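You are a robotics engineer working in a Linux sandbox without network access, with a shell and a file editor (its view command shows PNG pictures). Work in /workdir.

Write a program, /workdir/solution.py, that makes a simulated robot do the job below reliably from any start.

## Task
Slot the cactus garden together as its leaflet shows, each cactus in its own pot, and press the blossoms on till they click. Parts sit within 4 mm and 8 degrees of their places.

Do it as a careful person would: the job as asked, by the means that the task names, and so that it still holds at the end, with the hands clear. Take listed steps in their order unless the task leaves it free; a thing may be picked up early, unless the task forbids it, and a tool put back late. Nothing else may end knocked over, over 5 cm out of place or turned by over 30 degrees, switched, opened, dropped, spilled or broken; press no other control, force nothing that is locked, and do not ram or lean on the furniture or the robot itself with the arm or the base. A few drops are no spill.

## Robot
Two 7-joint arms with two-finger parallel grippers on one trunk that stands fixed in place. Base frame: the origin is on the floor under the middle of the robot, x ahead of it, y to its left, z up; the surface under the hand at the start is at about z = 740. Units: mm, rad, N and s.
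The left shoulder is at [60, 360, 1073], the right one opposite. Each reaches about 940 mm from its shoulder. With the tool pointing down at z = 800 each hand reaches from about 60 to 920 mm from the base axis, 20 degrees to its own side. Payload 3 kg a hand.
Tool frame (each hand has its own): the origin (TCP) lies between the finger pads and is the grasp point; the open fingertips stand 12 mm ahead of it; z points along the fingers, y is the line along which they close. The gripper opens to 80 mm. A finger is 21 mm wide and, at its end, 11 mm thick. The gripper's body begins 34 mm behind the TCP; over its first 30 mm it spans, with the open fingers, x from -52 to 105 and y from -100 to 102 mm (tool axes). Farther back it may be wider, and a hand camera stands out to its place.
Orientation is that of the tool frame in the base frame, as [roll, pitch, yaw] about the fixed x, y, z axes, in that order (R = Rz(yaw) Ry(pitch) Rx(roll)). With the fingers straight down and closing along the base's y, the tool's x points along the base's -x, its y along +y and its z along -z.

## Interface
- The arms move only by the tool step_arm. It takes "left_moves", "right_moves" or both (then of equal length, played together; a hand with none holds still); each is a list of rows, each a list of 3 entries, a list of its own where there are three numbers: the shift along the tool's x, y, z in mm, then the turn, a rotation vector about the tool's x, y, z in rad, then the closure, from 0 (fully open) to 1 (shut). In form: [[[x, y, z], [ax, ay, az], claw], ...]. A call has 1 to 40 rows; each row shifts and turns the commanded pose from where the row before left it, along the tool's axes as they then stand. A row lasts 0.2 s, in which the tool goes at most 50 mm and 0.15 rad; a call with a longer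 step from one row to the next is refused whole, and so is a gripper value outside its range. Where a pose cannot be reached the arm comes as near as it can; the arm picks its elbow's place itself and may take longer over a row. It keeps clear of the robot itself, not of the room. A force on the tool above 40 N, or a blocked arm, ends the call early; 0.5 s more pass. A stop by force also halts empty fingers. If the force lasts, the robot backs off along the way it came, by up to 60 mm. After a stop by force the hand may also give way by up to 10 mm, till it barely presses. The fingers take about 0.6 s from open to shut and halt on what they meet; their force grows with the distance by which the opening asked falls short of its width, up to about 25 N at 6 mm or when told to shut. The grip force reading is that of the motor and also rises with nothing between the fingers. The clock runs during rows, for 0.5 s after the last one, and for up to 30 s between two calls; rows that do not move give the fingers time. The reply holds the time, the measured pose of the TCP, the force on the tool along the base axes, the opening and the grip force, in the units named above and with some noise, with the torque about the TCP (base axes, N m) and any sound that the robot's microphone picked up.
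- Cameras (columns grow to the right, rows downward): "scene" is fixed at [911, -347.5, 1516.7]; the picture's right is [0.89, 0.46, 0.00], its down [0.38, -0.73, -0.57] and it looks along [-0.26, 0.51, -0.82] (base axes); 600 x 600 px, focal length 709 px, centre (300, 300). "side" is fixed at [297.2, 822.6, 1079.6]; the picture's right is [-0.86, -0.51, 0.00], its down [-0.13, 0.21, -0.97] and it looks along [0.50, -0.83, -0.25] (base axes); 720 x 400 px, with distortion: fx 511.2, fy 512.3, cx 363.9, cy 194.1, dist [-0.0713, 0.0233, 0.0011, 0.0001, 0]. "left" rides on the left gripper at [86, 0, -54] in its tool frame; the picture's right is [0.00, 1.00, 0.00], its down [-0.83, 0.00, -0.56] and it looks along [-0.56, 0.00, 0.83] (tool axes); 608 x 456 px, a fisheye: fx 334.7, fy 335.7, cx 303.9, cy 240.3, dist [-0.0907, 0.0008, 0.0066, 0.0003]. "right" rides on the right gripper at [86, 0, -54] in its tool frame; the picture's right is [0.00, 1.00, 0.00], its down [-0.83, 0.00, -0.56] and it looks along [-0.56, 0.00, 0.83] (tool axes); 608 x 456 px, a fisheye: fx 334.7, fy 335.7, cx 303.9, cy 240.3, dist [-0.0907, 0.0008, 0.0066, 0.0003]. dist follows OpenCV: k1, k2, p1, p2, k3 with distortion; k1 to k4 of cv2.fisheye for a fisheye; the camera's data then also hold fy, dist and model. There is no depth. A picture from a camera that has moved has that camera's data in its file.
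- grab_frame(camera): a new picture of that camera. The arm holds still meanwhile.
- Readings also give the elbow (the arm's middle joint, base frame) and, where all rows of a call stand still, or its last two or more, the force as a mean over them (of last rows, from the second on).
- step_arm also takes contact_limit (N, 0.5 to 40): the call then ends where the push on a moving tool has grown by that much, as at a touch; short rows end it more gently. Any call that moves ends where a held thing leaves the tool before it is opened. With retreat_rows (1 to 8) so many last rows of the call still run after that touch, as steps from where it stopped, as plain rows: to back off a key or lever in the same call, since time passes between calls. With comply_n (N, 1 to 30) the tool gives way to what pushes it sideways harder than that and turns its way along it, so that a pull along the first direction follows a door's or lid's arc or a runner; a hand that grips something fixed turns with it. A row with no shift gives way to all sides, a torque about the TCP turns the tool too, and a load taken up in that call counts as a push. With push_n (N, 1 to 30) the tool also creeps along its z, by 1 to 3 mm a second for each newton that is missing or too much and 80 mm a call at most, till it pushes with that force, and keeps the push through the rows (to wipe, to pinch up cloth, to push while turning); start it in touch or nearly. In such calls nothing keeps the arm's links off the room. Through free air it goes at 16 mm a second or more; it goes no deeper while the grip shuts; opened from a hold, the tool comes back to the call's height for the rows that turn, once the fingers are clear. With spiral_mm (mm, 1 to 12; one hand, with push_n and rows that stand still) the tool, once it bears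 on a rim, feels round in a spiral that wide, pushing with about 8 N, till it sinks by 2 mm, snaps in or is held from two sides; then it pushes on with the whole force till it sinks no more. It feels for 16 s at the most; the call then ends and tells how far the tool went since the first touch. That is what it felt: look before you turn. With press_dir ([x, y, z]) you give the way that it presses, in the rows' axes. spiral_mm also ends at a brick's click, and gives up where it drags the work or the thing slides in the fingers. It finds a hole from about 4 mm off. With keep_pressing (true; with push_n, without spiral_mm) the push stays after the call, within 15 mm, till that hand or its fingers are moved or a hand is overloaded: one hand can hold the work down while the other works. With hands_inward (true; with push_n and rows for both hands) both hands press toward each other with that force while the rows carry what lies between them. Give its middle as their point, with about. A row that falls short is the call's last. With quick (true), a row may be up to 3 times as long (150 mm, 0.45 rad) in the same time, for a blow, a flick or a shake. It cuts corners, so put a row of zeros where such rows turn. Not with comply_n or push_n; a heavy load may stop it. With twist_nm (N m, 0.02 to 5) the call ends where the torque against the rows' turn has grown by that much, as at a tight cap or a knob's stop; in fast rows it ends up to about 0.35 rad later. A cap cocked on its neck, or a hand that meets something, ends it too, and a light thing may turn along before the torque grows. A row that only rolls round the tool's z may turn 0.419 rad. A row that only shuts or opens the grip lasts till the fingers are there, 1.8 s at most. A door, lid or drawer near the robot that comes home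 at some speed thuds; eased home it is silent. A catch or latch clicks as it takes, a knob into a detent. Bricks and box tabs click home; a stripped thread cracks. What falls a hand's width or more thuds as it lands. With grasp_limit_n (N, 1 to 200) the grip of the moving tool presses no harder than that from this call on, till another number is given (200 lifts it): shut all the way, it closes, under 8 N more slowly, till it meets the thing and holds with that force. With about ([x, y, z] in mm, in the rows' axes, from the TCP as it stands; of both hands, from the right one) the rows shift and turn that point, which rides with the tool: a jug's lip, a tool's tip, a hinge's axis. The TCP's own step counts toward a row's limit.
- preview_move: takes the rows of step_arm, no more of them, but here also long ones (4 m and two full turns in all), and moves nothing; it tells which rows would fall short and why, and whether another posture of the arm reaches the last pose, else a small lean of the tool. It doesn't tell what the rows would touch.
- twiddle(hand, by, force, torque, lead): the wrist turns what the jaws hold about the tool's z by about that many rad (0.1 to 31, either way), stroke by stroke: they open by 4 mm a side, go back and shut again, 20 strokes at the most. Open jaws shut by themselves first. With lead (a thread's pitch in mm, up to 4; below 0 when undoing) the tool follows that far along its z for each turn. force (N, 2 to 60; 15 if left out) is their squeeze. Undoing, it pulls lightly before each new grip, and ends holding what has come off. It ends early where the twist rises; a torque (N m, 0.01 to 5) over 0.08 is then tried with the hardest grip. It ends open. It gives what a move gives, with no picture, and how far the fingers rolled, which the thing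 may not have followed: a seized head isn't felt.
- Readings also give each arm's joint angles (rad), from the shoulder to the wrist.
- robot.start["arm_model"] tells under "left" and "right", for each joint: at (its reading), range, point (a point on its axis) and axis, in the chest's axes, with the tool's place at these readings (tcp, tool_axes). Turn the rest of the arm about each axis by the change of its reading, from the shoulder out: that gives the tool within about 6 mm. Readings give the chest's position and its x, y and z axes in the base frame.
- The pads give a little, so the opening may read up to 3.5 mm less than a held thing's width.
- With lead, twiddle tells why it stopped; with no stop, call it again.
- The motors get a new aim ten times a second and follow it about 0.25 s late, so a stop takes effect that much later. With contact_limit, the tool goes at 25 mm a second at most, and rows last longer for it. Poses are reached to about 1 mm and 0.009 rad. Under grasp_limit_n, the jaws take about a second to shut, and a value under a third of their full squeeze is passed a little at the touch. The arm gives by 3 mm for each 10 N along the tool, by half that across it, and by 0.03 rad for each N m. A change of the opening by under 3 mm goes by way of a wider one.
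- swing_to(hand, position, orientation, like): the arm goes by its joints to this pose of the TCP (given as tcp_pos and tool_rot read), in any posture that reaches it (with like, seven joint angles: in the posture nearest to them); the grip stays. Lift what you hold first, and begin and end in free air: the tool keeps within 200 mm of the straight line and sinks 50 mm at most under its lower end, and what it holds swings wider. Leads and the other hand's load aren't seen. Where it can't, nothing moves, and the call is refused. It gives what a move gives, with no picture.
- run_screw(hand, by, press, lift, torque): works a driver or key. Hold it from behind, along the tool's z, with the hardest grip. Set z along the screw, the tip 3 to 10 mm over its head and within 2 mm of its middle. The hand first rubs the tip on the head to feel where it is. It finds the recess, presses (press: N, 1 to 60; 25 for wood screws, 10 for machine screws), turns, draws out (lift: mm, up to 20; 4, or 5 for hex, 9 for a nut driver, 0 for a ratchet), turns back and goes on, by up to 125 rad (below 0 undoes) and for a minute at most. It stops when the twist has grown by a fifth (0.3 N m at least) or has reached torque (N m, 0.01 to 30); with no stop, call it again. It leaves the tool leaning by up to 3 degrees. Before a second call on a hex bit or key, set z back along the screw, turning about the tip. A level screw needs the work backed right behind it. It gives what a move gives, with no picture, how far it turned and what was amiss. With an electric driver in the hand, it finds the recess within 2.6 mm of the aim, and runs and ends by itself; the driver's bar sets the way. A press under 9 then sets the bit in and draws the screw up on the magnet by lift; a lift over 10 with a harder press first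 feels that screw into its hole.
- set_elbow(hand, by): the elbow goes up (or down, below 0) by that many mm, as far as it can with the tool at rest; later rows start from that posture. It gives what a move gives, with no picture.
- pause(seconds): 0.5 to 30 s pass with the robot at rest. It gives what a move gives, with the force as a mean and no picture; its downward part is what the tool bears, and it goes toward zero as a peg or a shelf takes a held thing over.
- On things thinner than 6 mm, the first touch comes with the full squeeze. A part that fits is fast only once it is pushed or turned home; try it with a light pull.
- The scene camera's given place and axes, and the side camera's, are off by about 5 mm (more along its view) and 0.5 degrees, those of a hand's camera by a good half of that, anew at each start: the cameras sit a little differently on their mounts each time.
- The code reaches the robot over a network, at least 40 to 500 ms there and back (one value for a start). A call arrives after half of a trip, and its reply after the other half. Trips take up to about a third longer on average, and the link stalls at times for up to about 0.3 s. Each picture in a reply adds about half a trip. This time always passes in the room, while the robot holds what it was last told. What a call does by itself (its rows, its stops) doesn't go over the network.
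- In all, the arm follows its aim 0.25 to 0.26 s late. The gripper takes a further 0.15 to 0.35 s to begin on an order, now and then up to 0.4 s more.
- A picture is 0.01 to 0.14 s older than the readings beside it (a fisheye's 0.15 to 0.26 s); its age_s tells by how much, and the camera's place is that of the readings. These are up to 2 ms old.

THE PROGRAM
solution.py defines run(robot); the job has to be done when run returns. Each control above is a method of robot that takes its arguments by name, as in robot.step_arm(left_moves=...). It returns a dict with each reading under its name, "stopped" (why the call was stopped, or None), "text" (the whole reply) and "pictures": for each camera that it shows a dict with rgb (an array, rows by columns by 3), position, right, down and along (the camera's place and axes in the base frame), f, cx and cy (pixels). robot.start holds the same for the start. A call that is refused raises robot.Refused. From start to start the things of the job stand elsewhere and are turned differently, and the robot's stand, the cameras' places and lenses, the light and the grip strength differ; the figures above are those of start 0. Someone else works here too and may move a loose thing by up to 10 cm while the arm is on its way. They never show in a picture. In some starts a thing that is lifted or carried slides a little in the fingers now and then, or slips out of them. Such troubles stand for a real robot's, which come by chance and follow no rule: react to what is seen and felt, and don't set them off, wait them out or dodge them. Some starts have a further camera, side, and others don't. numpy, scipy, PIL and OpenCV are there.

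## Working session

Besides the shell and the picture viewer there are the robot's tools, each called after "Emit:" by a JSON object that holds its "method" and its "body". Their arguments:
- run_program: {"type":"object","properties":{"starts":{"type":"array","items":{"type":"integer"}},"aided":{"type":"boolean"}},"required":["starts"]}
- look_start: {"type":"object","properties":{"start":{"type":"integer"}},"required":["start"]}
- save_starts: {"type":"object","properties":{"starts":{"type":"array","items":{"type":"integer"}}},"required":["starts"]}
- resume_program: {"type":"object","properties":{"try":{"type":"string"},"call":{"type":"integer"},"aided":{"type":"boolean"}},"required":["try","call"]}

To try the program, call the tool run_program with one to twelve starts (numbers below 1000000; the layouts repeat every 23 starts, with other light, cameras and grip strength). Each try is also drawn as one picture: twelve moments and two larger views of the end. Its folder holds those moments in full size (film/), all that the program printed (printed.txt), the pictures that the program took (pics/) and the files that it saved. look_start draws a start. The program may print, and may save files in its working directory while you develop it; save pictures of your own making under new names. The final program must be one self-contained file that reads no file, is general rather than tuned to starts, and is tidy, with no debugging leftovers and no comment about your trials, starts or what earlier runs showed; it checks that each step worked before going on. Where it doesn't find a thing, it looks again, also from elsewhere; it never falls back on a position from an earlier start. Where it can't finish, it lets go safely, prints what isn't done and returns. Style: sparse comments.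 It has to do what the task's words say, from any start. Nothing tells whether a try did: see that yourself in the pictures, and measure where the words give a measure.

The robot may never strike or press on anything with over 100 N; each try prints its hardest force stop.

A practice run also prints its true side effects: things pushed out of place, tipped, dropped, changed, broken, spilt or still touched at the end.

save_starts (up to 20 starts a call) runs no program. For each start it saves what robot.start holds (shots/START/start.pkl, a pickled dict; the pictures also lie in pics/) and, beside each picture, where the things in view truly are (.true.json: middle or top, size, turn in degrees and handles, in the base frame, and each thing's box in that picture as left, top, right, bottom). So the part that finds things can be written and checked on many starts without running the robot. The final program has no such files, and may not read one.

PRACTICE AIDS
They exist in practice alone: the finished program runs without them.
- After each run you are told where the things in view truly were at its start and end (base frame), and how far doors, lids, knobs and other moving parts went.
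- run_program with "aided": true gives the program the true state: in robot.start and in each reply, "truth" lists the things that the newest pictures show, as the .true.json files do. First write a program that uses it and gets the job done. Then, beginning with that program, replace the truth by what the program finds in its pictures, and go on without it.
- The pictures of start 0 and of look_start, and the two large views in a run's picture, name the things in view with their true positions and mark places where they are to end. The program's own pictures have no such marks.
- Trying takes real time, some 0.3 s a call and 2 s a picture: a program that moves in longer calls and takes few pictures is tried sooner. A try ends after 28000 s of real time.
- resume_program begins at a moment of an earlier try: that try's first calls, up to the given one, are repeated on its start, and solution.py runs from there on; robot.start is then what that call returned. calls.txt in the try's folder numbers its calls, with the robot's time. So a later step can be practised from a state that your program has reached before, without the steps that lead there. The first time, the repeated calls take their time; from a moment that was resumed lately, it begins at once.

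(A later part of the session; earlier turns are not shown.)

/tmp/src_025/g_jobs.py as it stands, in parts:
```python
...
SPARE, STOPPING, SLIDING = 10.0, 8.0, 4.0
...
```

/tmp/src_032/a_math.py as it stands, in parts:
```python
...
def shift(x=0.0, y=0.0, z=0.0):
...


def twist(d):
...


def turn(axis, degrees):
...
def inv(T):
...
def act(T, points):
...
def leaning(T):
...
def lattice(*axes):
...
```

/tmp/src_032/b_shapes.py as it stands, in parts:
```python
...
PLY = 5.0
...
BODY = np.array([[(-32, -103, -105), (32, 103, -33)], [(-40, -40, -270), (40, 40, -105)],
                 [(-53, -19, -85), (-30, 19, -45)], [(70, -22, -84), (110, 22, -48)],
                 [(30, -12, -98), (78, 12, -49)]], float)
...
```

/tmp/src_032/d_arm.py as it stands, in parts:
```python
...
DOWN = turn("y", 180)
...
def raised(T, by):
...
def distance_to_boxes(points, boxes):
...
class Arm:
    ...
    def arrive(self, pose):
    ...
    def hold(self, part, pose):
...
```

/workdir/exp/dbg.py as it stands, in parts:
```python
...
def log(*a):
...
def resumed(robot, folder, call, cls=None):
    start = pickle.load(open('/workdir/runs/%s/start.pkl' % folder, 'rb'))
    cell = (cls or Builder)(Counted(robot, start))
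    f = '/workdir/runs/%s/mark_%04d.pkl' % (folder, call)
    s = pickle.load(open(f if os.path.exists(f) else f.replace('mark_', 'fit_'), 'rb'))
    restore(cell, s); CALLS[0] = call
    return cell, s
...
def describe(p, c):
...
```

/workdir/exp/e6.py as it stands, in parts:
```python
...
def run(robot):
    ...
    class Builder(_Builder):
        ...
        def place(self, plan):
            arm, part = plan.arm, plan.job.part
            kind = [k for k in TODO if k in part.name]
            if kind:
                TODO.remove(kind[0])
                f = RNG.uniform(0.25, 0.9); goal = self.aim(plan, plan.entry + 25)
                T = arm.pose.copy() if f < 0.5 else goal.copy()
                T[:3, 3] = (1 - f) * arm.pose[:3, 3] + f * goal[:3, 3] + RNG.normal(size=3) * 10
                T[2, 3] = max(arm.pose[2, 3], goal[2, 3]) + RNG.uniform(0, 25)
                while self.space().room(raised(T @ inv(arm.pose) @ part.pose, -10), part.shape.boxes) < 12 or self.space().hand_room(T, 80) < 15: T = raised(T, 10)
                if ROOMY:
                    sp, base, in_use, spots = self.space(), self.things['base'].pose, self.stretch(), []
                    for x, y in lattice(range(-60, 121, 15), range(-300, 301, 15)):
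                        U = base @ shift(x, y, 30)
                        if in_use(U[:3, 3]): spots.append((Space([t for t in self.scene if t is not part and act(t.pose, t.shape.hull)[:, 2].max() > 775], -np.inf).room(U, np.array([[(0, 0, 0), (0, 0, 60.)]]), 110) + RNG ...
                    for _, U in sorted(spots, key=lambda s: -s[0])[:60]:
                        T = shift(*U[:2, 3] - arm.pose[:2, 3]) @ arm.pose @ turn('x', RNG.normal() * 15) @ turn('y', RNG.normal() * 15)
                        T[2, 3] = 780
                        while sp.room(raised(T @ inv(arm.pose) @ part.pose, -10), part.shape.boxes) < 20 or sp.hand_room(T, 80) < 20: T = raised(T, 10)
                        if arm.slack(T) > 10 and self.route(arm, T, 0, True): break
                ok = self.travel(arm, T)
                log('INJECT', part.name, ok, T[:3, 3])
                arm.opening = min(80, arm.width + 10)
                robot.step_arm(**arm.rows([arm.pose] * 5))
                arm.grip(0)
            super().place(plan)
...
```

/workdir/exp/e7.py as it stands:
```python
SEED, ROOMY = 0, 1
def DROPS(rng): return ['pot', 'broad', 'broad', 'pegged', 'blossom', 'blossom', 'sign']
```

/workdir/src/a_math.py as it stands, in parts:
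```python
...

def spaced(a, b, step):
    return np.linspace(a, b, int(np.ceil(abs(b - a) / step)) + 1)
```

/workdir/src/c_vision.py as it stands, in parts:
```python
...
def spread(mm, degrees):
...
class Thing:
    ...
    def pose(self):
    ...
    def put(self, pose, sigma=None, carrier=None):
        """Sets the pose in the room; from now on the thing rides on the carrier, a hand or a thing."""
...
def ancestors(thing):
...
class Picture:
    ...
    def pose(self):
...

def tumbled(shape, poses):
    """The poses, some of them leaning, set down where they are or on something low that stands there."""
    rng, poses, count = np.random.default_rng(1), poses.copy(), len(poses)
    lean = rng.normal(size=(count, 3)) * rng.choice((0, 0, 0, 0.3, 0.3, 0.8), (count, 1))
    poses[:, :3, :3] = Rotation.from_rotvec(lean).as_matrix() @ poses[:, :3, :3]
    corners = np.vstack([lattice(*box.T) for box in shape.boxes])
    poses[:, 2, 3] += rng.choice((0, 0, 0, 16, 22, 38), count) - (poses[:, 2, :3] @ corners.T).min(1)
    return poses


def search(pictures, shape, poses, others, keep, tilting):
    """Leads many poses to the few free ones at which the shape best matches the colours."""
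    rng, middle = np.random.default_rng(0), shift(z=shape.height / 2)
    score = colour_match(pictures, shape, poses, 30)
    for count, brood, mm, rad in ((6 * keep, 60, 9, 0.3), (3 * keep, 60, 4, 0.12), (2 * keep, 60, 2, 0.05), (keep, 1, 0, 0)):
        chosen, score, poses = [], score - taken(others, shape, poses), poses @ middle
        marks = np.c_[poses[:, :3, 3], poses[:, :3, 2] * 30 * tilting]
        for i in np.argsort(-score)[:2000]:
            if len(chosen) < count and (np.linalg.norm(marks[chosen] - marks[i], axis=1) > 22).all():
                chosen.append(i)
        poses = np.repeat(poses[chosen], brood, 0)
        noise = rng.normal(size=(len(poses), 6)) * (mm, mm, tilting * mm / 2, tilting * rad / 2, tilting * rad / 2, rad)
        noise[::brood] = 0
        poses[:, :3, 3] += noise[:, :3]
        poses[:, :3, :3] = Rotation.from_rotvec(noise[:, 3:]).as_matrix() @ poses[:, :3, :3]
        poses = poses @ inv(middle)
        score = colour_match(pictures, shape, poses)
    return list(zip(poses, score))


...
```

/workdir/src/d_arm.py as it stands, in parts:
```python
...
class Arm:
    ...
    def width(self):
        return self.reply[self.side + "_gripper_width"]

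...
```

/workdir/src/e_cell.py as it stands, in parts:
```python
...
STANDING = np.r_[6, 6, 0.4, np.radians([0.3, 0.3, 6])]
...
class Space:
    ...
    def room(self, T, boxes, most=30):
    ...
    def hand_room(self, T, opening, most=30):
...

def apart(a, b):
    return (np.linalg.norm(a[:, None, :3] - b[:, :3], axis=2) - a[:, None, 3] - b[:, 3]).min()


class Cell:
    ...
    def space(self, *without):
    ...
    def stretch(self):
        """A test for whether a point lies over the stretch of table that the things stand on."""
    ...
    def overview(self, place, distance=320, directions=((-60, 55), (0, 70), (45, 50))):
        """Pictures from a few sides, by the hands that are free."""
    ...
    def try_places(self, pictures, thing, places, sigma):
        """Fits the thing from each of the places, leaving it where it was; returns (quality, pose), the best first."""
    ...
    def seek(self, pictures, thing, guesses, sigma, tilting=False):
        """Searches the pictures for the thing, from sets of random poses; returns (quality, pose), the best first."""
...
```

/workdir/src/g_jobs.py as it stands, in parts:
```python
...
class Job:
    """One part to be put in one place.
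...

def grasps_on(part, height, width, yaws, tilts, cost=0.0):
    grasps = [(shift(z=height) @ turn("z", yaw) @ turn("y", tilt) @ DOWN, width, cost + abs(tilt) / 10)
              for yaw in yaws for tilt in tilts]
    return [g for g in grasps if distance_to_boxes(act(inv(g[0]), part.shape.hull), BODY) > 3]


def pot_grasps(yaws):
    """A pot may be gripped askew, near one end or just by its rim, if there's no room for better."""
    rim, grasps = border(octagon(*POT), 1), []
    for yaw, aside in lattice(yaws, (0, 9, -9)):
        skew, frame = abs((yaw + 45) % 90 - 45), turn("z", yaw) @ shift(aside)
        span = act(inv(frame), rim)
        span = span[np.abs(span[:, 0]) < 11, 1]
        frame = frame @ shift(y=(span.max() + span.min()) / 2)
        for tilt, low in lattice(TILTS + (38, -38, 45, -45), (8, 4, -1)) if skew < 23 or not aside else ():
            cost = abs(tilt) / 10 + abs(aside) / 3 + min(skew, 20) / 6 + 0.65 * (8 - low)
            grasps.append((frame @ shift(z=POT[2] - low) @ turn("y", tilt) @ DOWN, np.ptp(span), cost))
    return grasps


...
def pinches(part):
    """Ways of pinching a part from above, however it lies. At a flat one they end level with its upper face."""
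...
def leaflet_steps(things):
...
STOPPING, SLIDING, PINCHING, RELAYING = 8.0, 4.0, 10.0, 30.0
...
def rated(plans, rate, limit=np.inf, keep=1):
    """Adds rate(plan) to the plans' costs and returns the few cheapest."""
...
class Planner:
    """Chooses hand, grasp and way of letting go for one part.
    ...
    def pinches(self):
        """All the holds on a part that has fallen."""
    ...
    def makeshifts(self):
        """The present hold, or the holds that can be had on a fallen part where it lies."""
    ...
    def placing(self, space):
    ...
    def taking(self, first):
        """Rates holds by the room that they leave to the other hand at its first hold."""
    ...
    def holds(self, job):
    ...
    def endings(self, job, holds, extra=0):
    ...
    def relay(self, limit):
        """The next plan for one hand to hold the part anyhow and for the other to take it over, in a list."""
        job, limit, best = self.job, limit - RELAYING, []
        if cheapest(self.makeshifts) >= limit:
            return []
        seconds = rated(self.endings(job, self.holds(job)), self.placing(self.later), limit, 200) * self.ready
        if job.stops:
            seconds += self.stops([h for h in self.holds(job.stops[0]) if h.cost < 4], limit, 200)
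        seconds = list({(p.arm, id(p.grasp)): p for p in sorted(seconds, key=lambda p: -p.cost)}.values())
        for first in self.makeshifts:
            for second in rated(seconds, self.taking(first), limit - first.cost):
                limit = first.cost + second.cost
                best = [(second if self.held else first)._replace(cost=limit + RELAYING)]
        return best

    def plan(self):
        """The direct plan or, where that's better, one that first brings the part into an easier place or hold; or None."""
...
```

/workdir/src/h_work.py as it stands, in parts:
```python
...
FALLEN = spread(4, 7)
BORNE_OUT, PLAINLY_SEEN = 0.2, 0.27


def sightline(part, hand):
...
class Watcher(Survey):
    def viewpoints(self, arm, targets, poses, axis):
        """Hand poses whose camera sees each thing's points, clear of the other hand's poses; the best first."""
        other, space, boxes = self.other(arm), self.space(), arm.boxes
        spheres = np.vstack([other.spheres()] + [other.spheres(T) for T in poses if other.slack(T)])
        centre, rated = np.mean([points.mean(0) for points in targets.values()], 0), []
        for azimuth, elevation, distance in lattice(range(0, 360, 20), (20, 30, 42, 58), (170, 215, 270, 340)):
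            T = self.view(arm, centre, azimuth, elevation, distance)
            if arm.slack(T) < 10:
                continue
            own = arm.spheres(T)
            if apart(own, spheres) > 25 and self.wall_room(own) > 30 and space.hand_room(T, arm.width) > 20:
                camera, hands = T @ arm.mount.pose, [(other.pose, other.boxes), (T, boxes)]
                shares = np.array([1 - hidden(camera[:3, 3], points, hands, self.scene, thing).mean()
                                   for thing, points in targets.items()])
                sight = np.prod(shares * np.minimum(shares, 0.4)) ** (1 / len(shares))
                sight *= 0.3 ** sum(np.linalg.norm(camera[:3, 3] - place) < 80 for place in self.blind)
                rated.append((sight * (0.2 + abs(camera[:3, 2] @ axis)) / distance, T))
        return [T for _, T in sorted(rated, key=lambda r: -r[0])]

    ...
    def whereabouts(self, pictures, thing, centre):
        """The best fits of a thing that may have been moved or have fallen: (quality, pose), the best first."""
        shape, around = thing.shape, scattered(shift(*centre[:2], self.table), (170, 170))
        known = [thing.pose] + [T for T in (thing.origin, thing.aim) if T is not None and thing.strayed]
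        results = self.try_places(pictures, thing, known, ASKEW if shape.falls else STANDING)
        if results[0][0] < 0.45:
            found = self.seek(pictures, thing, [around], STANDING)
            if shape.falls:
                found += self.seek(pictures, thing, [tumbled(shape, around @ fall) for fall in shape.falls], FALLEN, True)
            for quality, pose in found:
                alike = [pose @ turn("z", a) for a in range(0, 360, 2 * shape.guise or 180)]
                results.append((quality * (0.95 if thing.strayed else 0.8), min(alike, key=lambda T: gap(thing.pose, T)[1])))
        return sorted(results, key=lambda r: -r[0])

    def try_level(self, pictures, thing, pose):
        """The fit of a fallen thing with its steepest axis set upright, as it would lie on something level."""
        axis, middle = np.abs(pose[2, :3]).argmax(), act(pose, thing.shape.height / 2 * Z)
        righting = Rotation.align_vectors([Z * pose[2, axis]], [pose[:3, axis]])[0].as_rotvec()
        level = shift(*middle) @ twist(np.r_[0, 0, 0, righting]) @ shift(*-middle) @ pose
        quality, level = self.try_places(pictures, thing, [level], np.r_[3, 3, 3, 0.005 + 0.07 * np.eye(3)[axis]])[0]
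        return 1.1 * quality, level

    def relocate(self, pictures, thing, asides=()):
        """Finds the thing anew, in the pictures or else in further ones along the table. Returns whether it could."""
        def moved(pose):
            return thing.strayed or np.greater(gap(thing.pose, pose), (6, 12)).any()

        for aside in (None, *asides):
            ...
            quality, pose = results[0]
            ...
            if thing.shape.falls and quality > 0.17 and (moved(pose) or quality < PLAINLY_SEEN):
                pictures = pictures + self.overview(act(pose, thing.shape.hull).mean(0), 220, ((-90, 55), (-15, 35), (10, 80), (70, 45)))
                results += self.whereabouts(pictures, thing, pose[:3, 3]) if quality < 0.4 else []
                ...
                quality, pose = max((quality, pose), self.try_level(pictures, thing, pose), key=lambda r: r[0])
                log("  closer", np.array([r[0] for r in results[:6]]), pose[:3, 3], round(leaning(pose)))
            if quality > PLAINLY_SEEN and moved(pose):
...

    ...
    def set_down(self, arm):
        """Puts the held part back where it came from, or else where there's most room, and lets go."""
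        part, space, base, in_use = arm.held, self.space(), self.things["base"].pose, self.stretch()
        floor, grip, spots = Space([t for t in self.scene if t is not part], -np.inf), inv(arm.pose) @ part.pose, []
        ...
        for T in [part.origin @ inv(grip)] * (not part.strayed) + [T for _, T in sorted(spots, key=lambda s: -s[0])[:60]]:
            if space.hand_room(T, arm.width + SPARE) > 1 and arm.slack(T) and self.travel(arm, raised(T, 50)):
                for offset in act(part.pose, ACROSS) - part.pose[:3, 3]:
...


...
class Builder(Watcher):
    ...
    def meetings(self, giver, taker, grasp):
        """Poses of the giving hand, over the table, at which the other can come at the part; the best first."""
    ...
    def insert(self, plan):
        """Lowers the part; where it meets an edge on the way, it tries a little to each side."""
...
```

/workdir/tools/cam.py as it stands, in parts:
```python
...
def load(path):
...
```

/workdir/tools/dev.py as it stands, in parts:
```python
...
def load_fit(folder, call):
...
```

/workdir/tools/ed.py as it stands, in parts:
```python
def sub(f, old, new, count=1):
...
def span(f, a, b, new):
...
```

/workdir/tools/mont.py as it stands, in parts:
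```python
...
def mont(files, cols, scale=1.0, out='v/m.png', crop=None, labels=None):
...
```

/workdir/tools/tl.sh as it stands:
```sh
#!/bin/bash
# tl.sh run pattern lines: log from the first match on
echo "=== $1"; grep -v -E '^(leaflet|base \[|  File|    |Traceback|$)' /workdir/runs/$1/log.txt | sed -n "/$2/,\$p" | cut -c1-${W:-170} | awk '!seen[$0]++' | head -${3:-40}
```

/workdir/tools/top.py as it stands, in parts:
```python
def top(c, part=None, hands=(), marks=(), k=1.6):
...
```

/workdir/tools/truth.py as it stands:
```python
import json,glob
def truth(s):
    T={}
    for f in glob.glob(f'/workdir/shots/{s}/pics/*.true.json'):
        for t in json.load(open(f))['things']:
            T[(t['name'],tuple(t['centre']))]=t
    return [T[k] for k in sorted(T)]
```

Emit:
{"method": "run_program", "body": {"starts": [27,31], "aided": true}}

```text
start 27: the program ran to its end; ended at 644 s after 276 calls; force stops 0; side effects: none; picture: runs/033_start27/film.png
truly, at the start (base frame, mm): garden base middle [701.0, -23.0, 748.0], turned -89.0 degrees; picket fence middle [592.0, -18.0, 780.0], turned -92.0 degrees; yellow sign middle [627.0, 222.0, 768.0], turned -105.0 degrees; blue pot middle [802.0, -90.0, 756.0], turned -88.0 degrees; broad round cactus half middle [674.0, 209.0, 789.0], turned -105.0 degrees; pegged round cactus half middle [746.0, -219.0, 793.0], turned -9.0 degrees; orange pot middle [805.0, 86.0, 756.0], turned -80.0 degrees; broad tall cactus half middle [800.0, 174.0, 801.0], turned -105.0 degrees; pegged tall cactus half middle [733.0, -299.0, 806.0], turned -9.0 degrees; cream pot middle [797.0, -4.0, 756.0], turned -88.0 degrees; broad paddle cactus half middle [737.0, 192.0, 793.0], turned -105.0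 degrees; pegged paddle cactus half middle [739.0, -260.0, 796.0], turned -9.0 degrees; pink blossom middle [671.0, -209.0, 769.0], turned -9.0 degrees; pink blossom middle [659.0, -288.0, 769.0], turned -9.0 degrees; pink blossom middle [629.0, -243.0, 769.0], turned -9.0 degrees; slotted block middle [690.0, -252.0, 753.0], turned -99.0 degrees
truly, at the end (base frame, mm): garden base middle [701.0, -23.0, 748.0], turned -89.0 degrees; picket fence middle [745.0, -23.0, 780.0], turned -89.0 degrees; yellow sign middle [627.0, 222.0, 768.0], turned -105.0 degrees; blue pot middle [700.0, 65.0, 766.0], turned -89.0 degrees; broad round cactus half middle [674.0, 209.0, 789.0], turned -105.0 degrees; pegged round cactus half middle [746.0, -219.0, 793.0], turned -9.0 degrees; orange pot middle [700.0, -23.0, 766.0], turned -89.0 degrees; broad tall cactus half middle [800.0, 174.0, 801.0], turned -105.0 degrees; pegged tall cactus half middle [733.0, -299.0, 806.0], turned -9.0 degrees; cream pot middle [692.0, -110.0, 772.0], turned -79.0 degrees; broad paddle cactus half middle [737.0, 192.0, 793.0], turned -105.0 degrees; pegged paddle cactus half middle [739.0, -260.0, 796.0], turned -9.0 degrees; pink blossom middle [671.0, -209.0, 769.0], turned -9.0 degrees; pink blossom middle [659.0, -288.0, 769.0], turned -9.0 degrees; pink blossom middle [629.0, -243.0, 769.0], turned -9.0 degrees; steel roller middle [655.0, -460.0, 761.0], turned -90.0 degrees
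Trying again: the cream pot has slipped out of the hand
Trying again: the left hand can't line up the orange pot
Trying again: the left hand can't line up the orange pot
Trying again: the left hand can't line up the orange pot
Trying again: the orange pot won't go in
Trying again: the left hand can't line up the orange pot
Not done: cream pot, broad round, broad tall, broad paddle, pegged round, pegged tall, pegged paddle, blossom 0, blossom 1, blossom 2, sign
calls 276 rss 430 cpu 289

start 31: the program ran to its end; ended at 1050 s after 426 calls; force stops 0; side effects: cg tall low is still touched; picture: runs/033_start31/film.png
truly, at the start (base frame, mm): garden base middle [716.0, -6.0, 748.0], turned -89.0 degrees; picket fence middle [609.0, -26.0, 780.0], turned -96.0 degrees; yellow sign middle [623.0, 220.0, 768.0], turned -86.0 degrees; blue pot middle [812.0, -103.0, 756.0], turned -90.0 degrees; broad round cactus half middle [672.0, 223.0, 789.0], turned -86.0 degrees; pegged round cactus half middle [759.0, -190.0, 793.0], turned -2.0 degrees; orange pot middle [812.0, 73.0, 756.0], turned -90.0 degrees; broad tall cactus half middle [802.0, 232.0, 801.0], turned -86.0 degrees; pegged tall cactus half middle [757.0, -271.0, 806.0], turned -2.0 degrees; cream pot middle [812.0, -15.0, 756.0], turned -90.0 degrees; broad paddle cactus half middle [737.0, 228.0, 793.0], turned -86.0 degrees; pegged paddle cactus half middle [758.0, -232.0, 796.0], turned -2.0 degrees; pink blossom middle [684.0, -190.0, 769.0], turned -2.0 degrees; pink blossom middle [682.0, -270.0, 769.0], turned -2.0 degrees; pink blossom middle [646.0, -229.0, 769.0], turned -2.0 degrees; black roller middle [665.0, -394.0, 761.0], turned -90.0 degrees
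truly, at the end (base frame, mm): garden base middle [716.0, -7.0, 748.0], turned -89.0 degrees; picket fence middle [760.0, -6.0, 780.0], turned -89.0 degrees; yellow sign middle [623.0, 220.0, 768.0], turned -86.0 degrees; blue pot middle [714.0, 82.0, 766.0], turned 92.0 degrees; broad round cactus half middle [672.0, 223.0, 789.0], turned -86.0 degrees; pegged round cactus half middle [759.0, -190.0, 793.0], turned -2.0 degrees; orange pot middle [716.0, -6.0, 766.0], turned -89.0 degrees; broad tall cactus half middle [410.0, 422.0, 1004.0], turned 100.0 degrees; pegged tall cactus half middle [757.0, -271.0, 806.0], turned -2.0 degrees; cream pot middle [718.0, -94.0, 766.0], turned 92.0 degrees; broad paddle cactus half middle [737.0, 227.0, 793.0], turned -86.0 degrees; pegged paddle cactus half middle [758.0, -232.0, 796.0], turned -2.0 degrees; pink blossom middle [684.0, -190.0, 769.0], turned -2.0 degrees; pink blossom middle [682.0, -270.0, 769.0], turned -2.0 degrees; pink blossom middle [646.0, -229.0, 769.0], turned -2.0 degrees; steel roller middle [655.0, -460.0, 761.0], turned -90.0 degrees
Trying again: the blue pot has slipped out of the hand
Trying again: the broad tall has slipped out of the hand
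Trying again: the broad tall stands closer to something than was thought
Trying again: the broad tall had to be set down
Trying again: the broad tall had to be set down
Can't go on: there's no room to set down the broad tall
Not done: broad round, broad tall, broad paddle, pegged round, pegged tall, pegged paddle, blossom 0, blossom 1, blossom 2, sign
calls 426 rss 530 cpu 234
```

```bash
cd /workdir && W=150 tools/tl.sh 033_start27 INJECT 70 | grep -v -E '^ (slip|insert)|^  agree'; grep cream runs/033_start27/moves.txt | tail -4
```

```text
=== 033_start27
INJECT cream pot True [701.95 -83.16 820.  ]
  TRUE SLIDE 47 cream pot [ 9.72  1.09 36.64] 61.8
TROUBLE the cream pot has slipped out of the hand
#48 trouble t=121 cpu=41
  look for cream pot None [0.38 0.36 0.35 0.35 0.34 0.33] [704.06 -79.29 740.47] 0
  closer [0.36 0.36 0.36 0.34 0.34 0.32] [ 871.55 -109.89  736.44] 0
cream pot [173.6 -32.9 -19.6] 0.2
cream pot NONE 
orange pot l w0 t25 y130 e0/0 r15,17 s24,19 c21 SLIDE [-22 -77] 
 pick [ 0.09 -0.19  0.2   0.28 -0.07  0.16] [0.43, 0.56]
 touch [ 0.03 -0.8  -1.08] False
 slid [ 1.23  1.15  0.53  0.03  0.02 -0.02] 
orange pot l w53 t14 y165 e0/0 r10,8 s23,48 c14 @[-36 -28]/-15 
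 pick [-0.44 -0.91 -0.32 -0.07 -0.26  0.02] [0.58, 0.53]
 width 51.9 53.0 [-0.1 -0.1  0.9]
 in hand 51.9 [ 1.39  0.15 -0.6   0.36 -0.54 -0.41] [0.52 0.52 0.43 0.21 0.19]
orange pot l w52 t14 y-13 e0/0 r30,10 s27,21 c12 @[-36 -14]/-15 HELD
TROUBLE the left hand can't line up the orange pot
#97 trouble t=261 cpu=84
orange pot l w52 t11 y166 e0/0 r30,7 s25,48 c12 @[-36 -28]/-15 HELD
SWING [ 0.   -0.01 -0.    0.    0.01  0.   -0.01] [6.84 0.57]
#107 trouble t=284 cpu=92
orange pot l w52 t10 y-13 e0/0 r26,7 s51,25 c14 @[-36 -28]/-15 HELD
SWING [ 0.   -0.   -0.   -0.01  0.01  0.01 -0.01] [7.45 0.67]
#116 trouble t=304 cpu=99
orange pot l w52 t9 y166 e0/0 r30,7 s26,50 c14 @[-36   0]/-15 HELD
#131 hover orange pot t=335 cpu=108
#145 hover orange pot t=352 cpu=110
TROUBLE the orange pot won't go in
#148 trouble t=356 cpu=110
orange pot l w52 t9 y-178 e0/0 r15,7 s51,47 c18 @[-36 -28]/0 HELD
#156 trouble t=372 cpu=117
orange pot l w52 t9 y-13 e0/0 r25,7 s49,33 c15 @[-36   0]/-15 HELD
#170 hover orange pot t=398 cpu=124
 placed [-0.58 -0.2  -0.12  0.02  0.14  1.04]
orange pot r w53 t0 y0 e0/0 r11,5 s50,43 c3 
blue pot r w53 t0 y0 e0/0 r16,3 s15,28 c15 
fence r w5 t0 y90 e0/0 r19,20 s60,28 c0 
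 pick [ 0.07 -0.26 -0.59 -0.    0.13 -0.03] [0.62, 0.6]
 width 4.7 5.0 [ 0.6 -0.3  0.4]
76 cream pot [685.0, -94.0, 772.0] yaw -94.0 tilt 0
130 cream pot [683.0, -97.0, 772.0] yaw -95.0 tilt 0
152 cream pot [687.0, -111.0, 772.0] yaw -82.0 tilt 0
160 cream pot [692.0, -110.0, 772.0] yaw -79.0 tilt 0
```

```bash
cd /workdir && W=150 tools/tl.sh 033_start31 'INJECT broad' 70 | grep -v -E '^ (slip|insert)|^  agree'; grep 'broad tall' runs/033_start31/moves.txt | tail -22 | cut -d' ' -f1,6-
```

```text
=== 033_start31
INJECT broad tall True [816.08 264.75 880.  ]
  TRUE SLIDE 297 broad tall [-83.72 -13.07  91.52] 14.7
TROUBLE the broad tall has slipped out of the hand
#298 trouble t=717 cpu=156
  look for broad tall None [0.36 0.34 0.32 0.32 0.29 0.29] [849.39 224.27 755.57] 78
  closer [0.48 0.42 0.37 0.34 0.33 0.31] [849.26 224.32 762.1 ] 80
broad tall [-0.2 -0.9  2.1] lean 80 true 76 at [856.0, 169.0, 770.0]
broad tall l w41 t13 y7 e0/0 r4,4 s14,14 c69 @[137 229]/-24 
 pick [ 7.22 -4.32 -2.03 -2.33 -5.32 -6.67] [0.56, 0.5]
TROUBLE the broad tall stands closer to something than was thought
#329 trouble t=794 cpu=174
broad tall l w41 t36 y7 e0/0 r2,2 s37,37 c45 @[141 230]/-34 
 pick [ 0.09 -0.05  0.44  0.1  -0.26  0.51] [0.51, 0.52]
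 width 39.4 41.63 [-0.8 -0.9  0.8]
broad tall NONE HELD
TROUBLE the broad tall had to be set down
#352 trouble t=847 cpu=183
  look for broad tall None [0.59 0.54 0.45 0.4  0.32 0.31] [648.68 -33.46 754.25] 90
  closer [0.61 0.61 0.4  0.38 0.36 0.31] [649.1  -33.46 753.52] 88
broad tall [-0.6  0.3 -0.8] lean 88 true 88 at [655.0, -91.0, 756.0]
broad tall l w41 t1 y5 e0/0 r8,8 s25,25 c28 @[-66 -25]/-65 
 pick [ 1.58  0.21 -0.87  0.15 -0.99  1.34] [0.55, 0.56]
 width 39.7 41.63 [-0.2 -0.3  1.5]
  TRUE SLIDE 385 broad tall [-0.86  0.92  3.  ] 39.7
  TRUE SLIDE 388 broad tall [ 1.58 -0.75 -2.6 ] 39.7
  TRUE SLIDE 389 broad tall [ 0.1  -0.18 -4.25] 39.4
#393 trouble t=968 cpu=219
  look for broad tall None [0.56 0.56 0.38 0.37 0.36 0.3 ] [ 655.4  -109.37  758.09] 90
  closer [0.61 0.61 0.39 0.38 0.33 0.29] [ 655.56 -109.36  758.34] 90
broad tall [-0.5 -0.3  0.6] lean 90 true 90 at [649.0, -52.0, 758.0]
broad tall l w28 t70 y-179 e0/0 r4,8 s48,37 c25 
 pick [ 0.99 -0.39 -0.78  0.06 -0.61 -0.79] [0.59, 0.58]
 short by [0.52 0.19 4.  ] 
 width 26.6 28.0 [-0.2  0.1 -0.3]
297 [856.0, 169.0, 770.0] yaw -157.0 tilt 76
344 [856.0, 169.0, 794.0] yaw -159.0 tilt 76
345 [856.0, 169.0, 820.0] yaw -159.0 tilt 76
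346 [855.0, 169.0, 886.0] yaw -159.0 tilt 76
347 [651.0, -89.0, 887.0] yaw -158.0 tilt 76
348 [652.0, -89.0, 822.0] yaw -157.0 tilt 76
349 [651.0, -89.0, 790.0] yaw -157.0 tilt 76
350 [651.0, -89.0, 771.0] yaw -158.0 tilt 76
351 [655.0, -91.0, 756.0] yaw -174.0 tilt 88
383 [655.0, -90.0, 781.0] yaw -174.0 tilt 88
384 [655.0, -92.0, 807.0] yaw -174.0 tilt 88
385 [654.0, -90.0, 836.0] yaw -174.0 tilt 88
386 [648.0, -53.0, 838.0] yaw 7.0 tilt 89
387 [648.0, -53.0, 808.0] yaw 7.0 tilt 89
388 [649.0, -52.0, 777.0] yaw 7.0 tilt 88
389 [649.0, -52.0, 766.0] yaw 7.0 tilt 88
390 [648.0, -53.0, 782.0] yaw 7.0 tilt 88
391 [650.0, -52.0, 764.0] yaw 7.0 tilt 88
392 [649.0, -52.0, 758.0] yaw 7.0 tilt 90
424 [648.0, -52.0, 784.0] yaw 7.0 tilt 90
425 [647.0, -53.0, 808.0] yaw 7.0 tilt 90
426 [410.0, 422.0, 1004.0] yaw 100.0 tilt 71
```

```bash
cd /workdir && export OMP_NUM_THREADS=1 OPENBLAS_NUM_THREADS=1 && ls runs/033_start31/fit_03[6-9]* runs/033_start31/fit_04* | tr '\n' ' '; tail -5 runs/033_start31/log.txt; cat > /tmp/t.py <<'E'
exec(open('/workdir/tools/dev.py').read()); exec(open('/workdir/tools/top.py').read())
import glob
ims=[]
for call in (int(sorted(glob.glob('/workdir/runs/033_start31/fit_03[6-7]*'))[0][-8:-4]),):
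    c, s = load_fit('033_start31', call); job = {j.part.name: j for js in leaflet_steps(c.things) for j in js}['broad tall']; part = job.part
    P = Planner(c, job)
    print(len(P.pinches), len(P.makeshifts))
    import collections
    print(collections.Counter((p.arm.side, round(p.width), round(p.grasp[2,3]/10)*10) for p in P.makeshifts))
    seconds = rated(P.endings(job, P.holds(job)), P.placing(P.later), np.inf, 200); print(len(seconds))
    seconds = list({(p.arm, id(p.grasp)): p for p in sorted(seconds, key=lambda p: -p.cost)}.values()); print(len(seconds))
    ok=collections.Counter()
    for f in P.pinches[::7]:
        r=rated(seconds, P.taking(f))
        ok[(round(f.width), round(f.grasp[2,3]/10)*10, bool(r))]+=1
    print(sorted(ok.items()))
    ims.append(top(c, part, [(part.pose@p.grasp,p.width+10) for p in P.makeshifts[:1]], [],1.3))
mont(ims,1,1,'/workdir/v/a.png')
E
python3 /tmp/t.py
```

```text
runs/033_start31/fit_0371.pkl runs/033_start31/fit_0375.pkl runs/033_start31/fit_0378.pkl runs/033_start31/fit_0412.pkl runs/033_start31/fit_0416.pkl runs/033_start31/fit_0419.pkl   agree [0.6]
 pick [ 0.99 -0.39 -0.78  0.06 -0.61 -0.79] [0.59, 0.58]
 short by [0.52 0.19 4.  ] 
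 width 26.6 28.0 [-0.2  0.1 -0.3]
broad tall NONE HELD
1376 20
Counter({('left', 42, 80): 9, ('right', 42, 80): 9, ('left', 28, 110): 1, ('right', 28, 110): 1})
200
108
[((24, 120, False), 1), ((28, 40, False), 11), ((28, 40, True), 6), ((28, 50, False), 2), ((28, 50, True), 2), ((28, 100, True), 1), ((28, 110, False), 16), ((28, 110, True), 1), ((29, 40, False), 4), ((29, 40, True), 3), ((31, 30, True), 3), ((31, 40, True), 1), ((38, -10, True), 2), ((39, 30, True), 1), ((40, 0, True), 11), ((40, 10, False), 7), ((40, 10, True), 26), ((40, 20, False), 11), ((40, 20, True), 27), ((40, 30, False), 6), ((40, 30, True), 8), ((41, 80, True), 7), ((42, 80, False), 22), ((42, 80, True), 14), ((68, 50, False), 1), ((68, 50, True), 1), ((72, 50, False), 1), ((72, 50, True), 1)]
```

View /workdir/v/a.png

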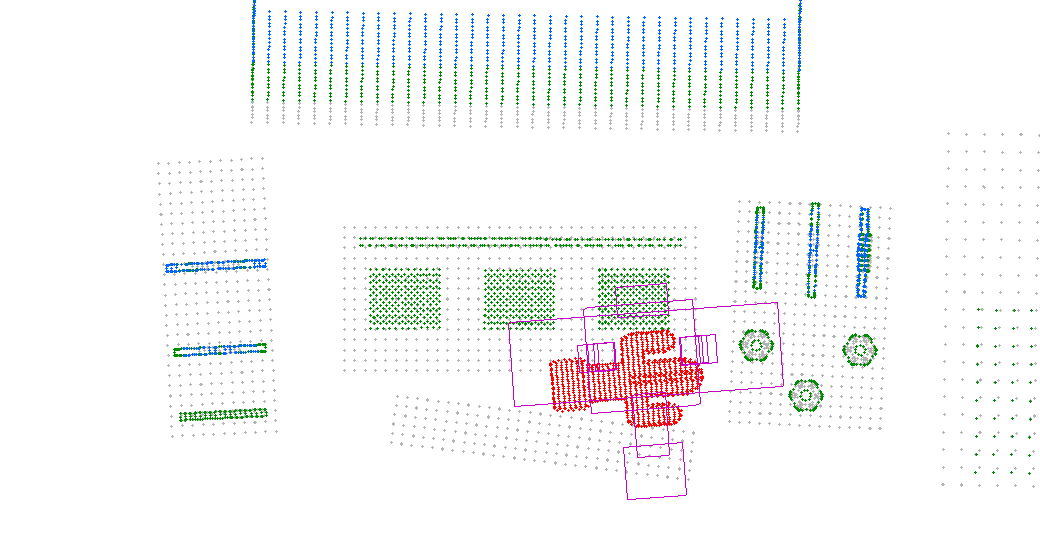

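```bash
cd /workdir && cat > /tmp/e.py <<'E'
import sys; sys.path.insert(0,'/workdir/tools')
from ed import *
g,e,v,h='src/g_jobs.py','src/e_cell.py','src/c_vision.py','src/h_work.py'
span(v, 'def tumbled(', 'def search(', '''def tumbled(poses):
    """The poses, half of them leaning."""
    rng, poses = np.random.default_rng(1), poses.copy()
    lean = rng.normal(size=(len(poses), 3)) * rng.choice((0, 0, 0, 0.3, 0.3, 0.8), (len(poses), 1))
    poses[:, :3, :3] = Rotation.from_rotvec(lean).as_matrix() @ poses[:, :3, :3]
    return poses


''')
sub(e, '''def apart(a, b):''', '''class Relief:
    """The heights of the table and of the solid things on it, as they would bear the given thing."""

    def __init__(self, cell, thing):
        hull, heights = thing.shape.hull, np.full((400, 500), cell.table, np.float32)
        self.points = np.random.default_rng(0).permutation(hull)[:60].astype(np.float32)
        for other in cell.scene:
            if other.shape.mask is None and thing not in ancestors(other):
                points = act(other.pose, other.shape.hull)
                np.maximum.at(heights, self.cells(points), points[:, 2])
        self.heights = cv2.morphologyEx(heights, cv2.MORPH_CLOSE, np.ones((5, 5)))

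    @staticmethod
    def cells(points):
        return (points[..., 0] / 4).astype(int).clip(0, 399), (points[..., 1] / 4 + 250).astype(int).clip(0, 499)

    def clearances(self, poses):
        points = self.points @ np.swapaxes(poses[..., :3, :3], -1, -2) + poses[..., None, :3, 3]
        return points[..., 2] - self.heights[self.cells(points)]

    def rested(self, poses):
        poses = poses.copy()
        poses[:, 2, 3] -= np.partition(self.clearances(poses), 2)[:, 2]
        return poses

    def bears(self, pose):
        clearances = self.clearances(pose)
        return np.quantile(clearances, 0.15) > -8 and clearances.min() < 30


def apart(a, b):''')
span(h, '            found = self.seek(pictures, thing, [around], STANDING)', '                alike =', '''            relief = Relief(self, thing)
            found = self.seek(pictures, thing, [around], STANDING)
            if shape.falls:
                found += self.seek(pictures, thing, [relief.rested(tumbled(around @ fall)) for fall in shape.falls], FALLEN, True)
                found += self.seek(pictures, thing, [relief.rested(around)], STANDING)
            for quality, pose in [result for result in found if not shape.falls or relief.bears(result[1])]:
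''')
span(h, '        part, space, base, in_use = arm.held', '            if space.hand_room(T, arm.width + SPARE) > 1', '''        part, space, in_use, relief = arm.held, self.space(), self.stretch(), Relief(self, arm.held)
        grip, middle = inv(arm.pose) @ part.pose, part.shape.height / 2 * Z
        hand = part.origin @ inv(grip)
        attitude = (hand if leaning(hand @ DOWN) < 45 else DOWN) @ grip
        attitude = shift(*-act(attitude, middle)) @ attitude
        places = relief.rested(np.array([self.things["base"].pose @ shift(x, y) @ turn("z", angle) @ attitude for x, y, angle
                                         in lattice(range(-90, 121, 30), range(-300, 301, 30), range(0, 360, 45))]))
        spots = [raised(P, 4) @ inv(grip) for P in places if in_use(act(P, middle)) and P[2, 3] < self.table + 150]
        spots.sort(key=lambda T: relief.clearances(T @ grip).mean() - 2 * space.room(T @ grip, part.shape.boxes, 3)
                   - space.hand_room(raised(T, 20), 80, 40) / 3)
        for T in [part.origin @ inv(grip)] * (not part.strayed) + spots:
''')
sub(h, '''        return sorted(results, key=lambda r: -r[0])

    def try_level''', '''        return sorted(results, key=lambda r: -r[0])

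    def try_level''')
sub(g, '''        for first in self.makeshifts:
            for second in''', '''        if seconds and self.part.shape.mask is not None:
            seconds += self.endings(job, self.holds(Job(self.part, job.host, job.seat, 0, interim_grasps(self.part))), RELAYING + 10)
        for first in self.makeshifts:
            for second in''')
sub(g, '''def pot_grasps(''', '''def interim_grasps(part):
    """A flat part may be held by its foot between two changes of hands."""
    return [(shift(z=min(14, part.shape.height - 30)) @ turn("z", yaw) @ turn("y", tilt), PLY, abs(tilt) / 10)
            for yaw in (90, -90) for tilt in (0, 20, -20)]


def pot_grasps(''')
x='exp/e6.py'
sub(x, "if in_use(U[:3, 3]):", "if in_use(U[:3, 3]) and abs(y) > 120 and x < 60:")
E
python3 /tmp/e.py && export OMP_NUM_THREADS=1 OPENBLAS_NUM_THREADS=1 && ls runs/033_start27/fit_00[5-7]* | tr '\n' ' ' && cat > /tmp/t.py <<'E'
exec(open('/workdir/tools/dev.py').read()); exec(open('/workdir/tools/top.py').read())
import glob
for folder, call, markc, name in (('033_start27', None, 48, 'cream pot'), ('032_start34', 303, 285, 'broad tall')):
    call = call or int(sorted(glob.glob('/workdir/runs/%s/fit_00[5-7]*' % folder))[0][-8:-4])
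    c, pics = load_fit(folder, call); part = c.things[name]
    s = pickle.load(open('/workdir/runs/%s/mark_%04d.pkl' % (folder, markc), 'rb')); part.put(s['things'][name][0][0])
    for ps in (pics[:3], pics):
        t0=time.time(); res = c.whereabouts(ps, part, part.pose[:3, 3])
        print(folder, len(ps), round(time.time()-t0), [(round(float(q), 2), act(T, part.shape.height/2*Z).round(), round(leaning(T))) for q, T in res[:4]])
c, s = load_fit('033_start31', 371); job = {j.part.name: j for js in leaflet_steps(c.things) for j in js}['broad tall']
p=Planner(c, job).plan(); print(describe(p, c))
arm=p.arm; arm.arrive(job.part.pose@p.grasp); arm.reply=dict(arm.reply); arm.reply[arm.side+'_gripper_width']=p.width-1; job.part.origin=job.part.pose; arm.hold(job.part, job.part.pose)
p=Planner(c, job).plan(); print(describe(p, c), p.grasp.round(2))
t0=time.time(); m=c.meetings(arm, p.arm, p.grasp); print(len(m), time.time()-t0, m[:1])
E
python3 /tmp/t.py
```

```text
runs/033_start27/fit_0065.pkl runs/033_start27/fit_0070.pkl runs/033_start27/fit_0073.pkl runs/033_start27/fit_0078.pkl 033_start27 3 2 [(0.53, array([698., -77., 772.]), 0), (0.39, array([702., -74., 772.]), 0), (0.32, array([704., -79., 756.]), 0), (0.3, array([707., -83., 756.]), 0)]
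033_start27 6 4 [(0.54, array([698., -77., 772.]), 0), (0.36, array([702., -73., 772.]), 0), (0.28, array([ 889., -107.,  840.]), 126), (0.27, array([ 890., -106.,  840.]), 128)]
032_start34 3 2 [(0.22, array([724., 175., 789.]), 42), (0.22, array([720., 161., 798.]), 73), (0.18, array([719., 132., 800.]), 24), (0.18, array([723., 181., 791.]), 97)]
032_start34 6 4 [(0.27, array([724., 180., 794.]), 77), (0.25, array([728., 157., 786.]), 65), (0.23, array([723., 167., 799.]), 20), (0.23, array([731., 166., 774.]), 104)]
l w41 t1 y5 e0/0 r8,8 s25,25 c28 @[-66 -25]/-65Traceback (most recent call last):
  File "/tmp/t.py", line 13, in <module>
    p=Planner(c, job).plan(); print(describe(p, c), p.grasp.round(2))
                                                    ^^^^^^^
AttributeError: 'NoneType' object has no attribute 'grasp'
```

```bash
cd /workdir && cat > /tmp/e.py <<'E'
import sys; sys.path.insert(0,'/workdir/tools')
from ed import *
g,e,v,h='src/g_jobs.py','src/e_cell.py','src/c_vision.py','src/h_work.py'
span(g, 'def grasps_on(', 'def pot_grasps(', '''def clear_of_palm(part, grasps):
    return [g for g in grasps if distance_to_boxes(act(inv(g[0]), part.shape.hull), BODY) > 3]


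def grasps_on(part, height, width, yaws, tilts, cost=0.0):
    return clear_of_palm(part, [(shift(z=height) @ turn("z", yaw) @ turn("y", tilt) @ DOWN, width, cost + abs(tilt) / 10)
                                for yaw in yaws for tilt in tilts])


def interim_grasps(part):
    """Holds on the faces of a flat part, from all round, for between two changes of hands."""
    grasps = []
    for yaw, angle, aside in lattice((90, -90), range(0, 360, 30), (0, 25, -25)) if part.shape.mask is not None else ():
        frame = shift(z=part.shape.height / 2) @ turn("z", yaw) @ turn("y", angle) @ shift(aside)
        hull = act(inv(frame), part.shape.hull)
        band = hull[np.abs(hull[:, 0]) < 4, 2]
        grasps += [(frame @ shift(z=band.min() + 10), PLY, abs(aside) / 10)] if len(band) > 20 else []
    return clear_of_palm(part, grasps)


''')
span(g, '        if seconds and self.part.shape.mask', '        for first in self.makeshifts', '''        interim = self.holds(Job(self.part, job.host, job.seat, 0, interim_grasps(self.part)))
        seconds += [hold._replace(cost=hold.cost + last.cost + RELAYING, job=job, seat=last.seat, ending=last.ending)
                    for hold in interim for last in rated(seconds, self.taking(hold), limit - RELAYING)]
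''')
E
python3 /tmp/e.py && export OMP_NUM_THREADS=1 OPENBLAS_NUM_THREADS=1 && cat > /tmp/t.py <<'E'
exec(open('/workdir/tools/dev.py').read()); exec(open('/workdir/tools/top.py').read())
c, s = load_fit('033_start31', 371); job = {j.part.name: j for js in leaflet_steps(c.things) for j in js}['broad tall']
t0=time.time(); p=Planner(c, job).plan(); print(describe(p, c), time.time()-t0)
job.part.origin=job.part.pose
for i in range(3):
    arm=p.arm
    for a in c.arms: a.held=None
    arm.arrive(job.part.pose@p.grasp); arm.reply=dict(arm.reply); arm.reply[arm.side+'_gripper_width']=p.width-1;  arm.hold(job.part, job.part.pose)
    t0=time.time(); p=Planner(c, job).plan(); print(describe(p, c), p.grasp[:3,2:].T.round(1).tolist(), time.time()-t0)
    if p.arm is arm: break
    t0=time.time(); m=c.meetings(arm, p.arm, p.grasp); print(len(m), time.time()-t0, m[0][:3,2:].T.round(1).tolist() if m else None)
c, pics = load_fit('032_start34', 303); part = c.things['broad tall']
res = c.whereabouts(pics, part, np.array([725,161,789.]))
rng=np.random.default_rng(0); mid=shift(z=part.shape.height/2)
for it in range(4):
    t0=time.time()
    res = sorted(res[:3] + c.try_places(pics, part, [T@mid@twist(rng.normal(size=6)*spread(5,8))@inv(mid) for q,T in res[:4] for _ in range(3)], FALLEN), key=lambda r:-r[0])
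    print(round(time.time()-t0), [(round(float(q), 2), act(T, part.shape.height/2*Z).round(), round(leaning(T))) for q, T in res[:3]])
E
python3 /tmp/t.py
```

```text
r w41 t1 y-174 e0/0 r8,8 s47,47 c89 @[-66 -25]/-65 27.141040325164795
l w5 t89 y90 e0/0 r-142,-51 s20,0 c61 [[0.0, 1.0, 0.0], [-0.0, -26.4, 57.5]] 6.404442310333252
57 0.69268798828125 [[-0.0, 0.9, -0.3], [645.7, -0.0, 960.1]]
r w5 t0 y90 e0/0 r-90,30 s33,37 c31 [[0.0, 0.0, -1.0], [0.0, 0.0, 91.0]] 6.986781597137451
84 1.0155460834503174 [[0.1, -0.7, -0.7], [645.7, -0.0, 960.1]]
r w5 t0 y90 e0/0 r-90,30 s33,37 c0 [[0.0, -0.0, -1.0], [-0.0, 0.0, 91.0]] 0.020323753356933594
2 [(0.31, array([726., 169., 789.]), 129), (0.3, array([728., 165., 786.]), 64), (0.3, array([726., 167., 785.]), 65)]
2 [(0.33, array([726., 169., 786.]), 58), (0.32, array([728., 169., 783.]), 53), (0.31, array([719., 156., 795.]), 44)]
2 [(0.33, array([726., 169., 786.]), 58), (0.32, array([728., 169., 783.]), 53), (0.31, array([719., 156., 795.]), 44)]
2 [(0.33, array([726., 169., 786.]), 58), (0.32, array([728., 169., 783.]), 53), (0.31, array([719., 156., 795.]), 44)]
```

```bash
cd /workdir && cat > /tmp/e.py <<'E'
import sys; sys.path.insert(0,'/workdir/tools')
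from ed import *
g,e,v,h='src/g_jobs.py','src/e_cell.py','src/c_vision.py','src/h_work.py'
span(h, '    def try_level(', '    def relocate(', '''    def polish(self, pictures, thing, results):
        """The best fit of a fallen thing near the given ones; one in which it lies level is preferred."""
        rng, middle = np.random.default_rng(0), shift(z=thing.shape.height / 2)
        results = self.try_places(pictures, thing, [pose for _, pose in best_first(results)[:8]], FALLEN * 0.6)
        for _ in range(3):
            shaken = [T @ middle @ twist(rng.normal(size=6) * FALLEN) @ inv(middle) for _, T in results[:4] * 3]
            results = best_first(results[:3] + self.try_places(pictures, thing, shaken, FALLEN))
        pose = results[0][1] @ middle
        axis = np.abs(pose[2, :3]).argmax()
        pose[:3, :3] = Rotation.align_vectors([Z * pose[2, axis]], [pose[:3, axis]])[0].as_matrix() @ pose[:3, :3]
        quality, pose = self.try_places(pictures, thing, [pose @ inv(middle)], np.r_[3, 3, 3, 0.005 + 0.07 * np.eye(3)[axis]])[0]
        return best_first(results + [(1.1 * quality, pose)])[0]

''')
span(h, '                pictures = pictures + self.overview(act(pose', '                log("  closer"', '''                pictures = pictures + self.overview(act(pose, thing.shape.hull).mean(0), 220, CLOSER_VIEWS)
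                results += self.whereabouts(pictures, thing, pose[:3, 3]) if quality < 0.4 else []
                quality, pose = self.polish(pictures, thing, results)
''')
sub(h, 'log("  closer", np.array([r[0] for r in results[:6]])', 'log("  closer", quality')
sub(h, 'BORNE_OUT, PLAINLY_SEEN = 0.2, 0.27\n', 'BORNE_OUT, PLAINLY_SEEN = 0.2, 0.27\nCLOSER_VIEWS = (-90, 55), (-15, 35), (10, 80), (70, 45)\n')
sub(h, '''        return sorted(results, key=lambda r: -r[0])

    def polish''', '''        return best_first(results)

    def polish''')
sub(h, 'for _, T in sorted(rated, key=lambda r: -r[0])]', 'for _, T in best_first(rated)]')
sub(e, 'return sorted(results, key=lambda r: -r[0])', 'return best_first(results)')
sub('src/a_math.py', 'def spaced(', '''def best_first(results):
    return sorted(results, key=lambda result: -result[0])


def spaced(''')
E
python3 /tmp/e.py && tools/build.sh exp/dbg.py exp/e6.py exp/e7.py
```

```text
2493 solution.py
```

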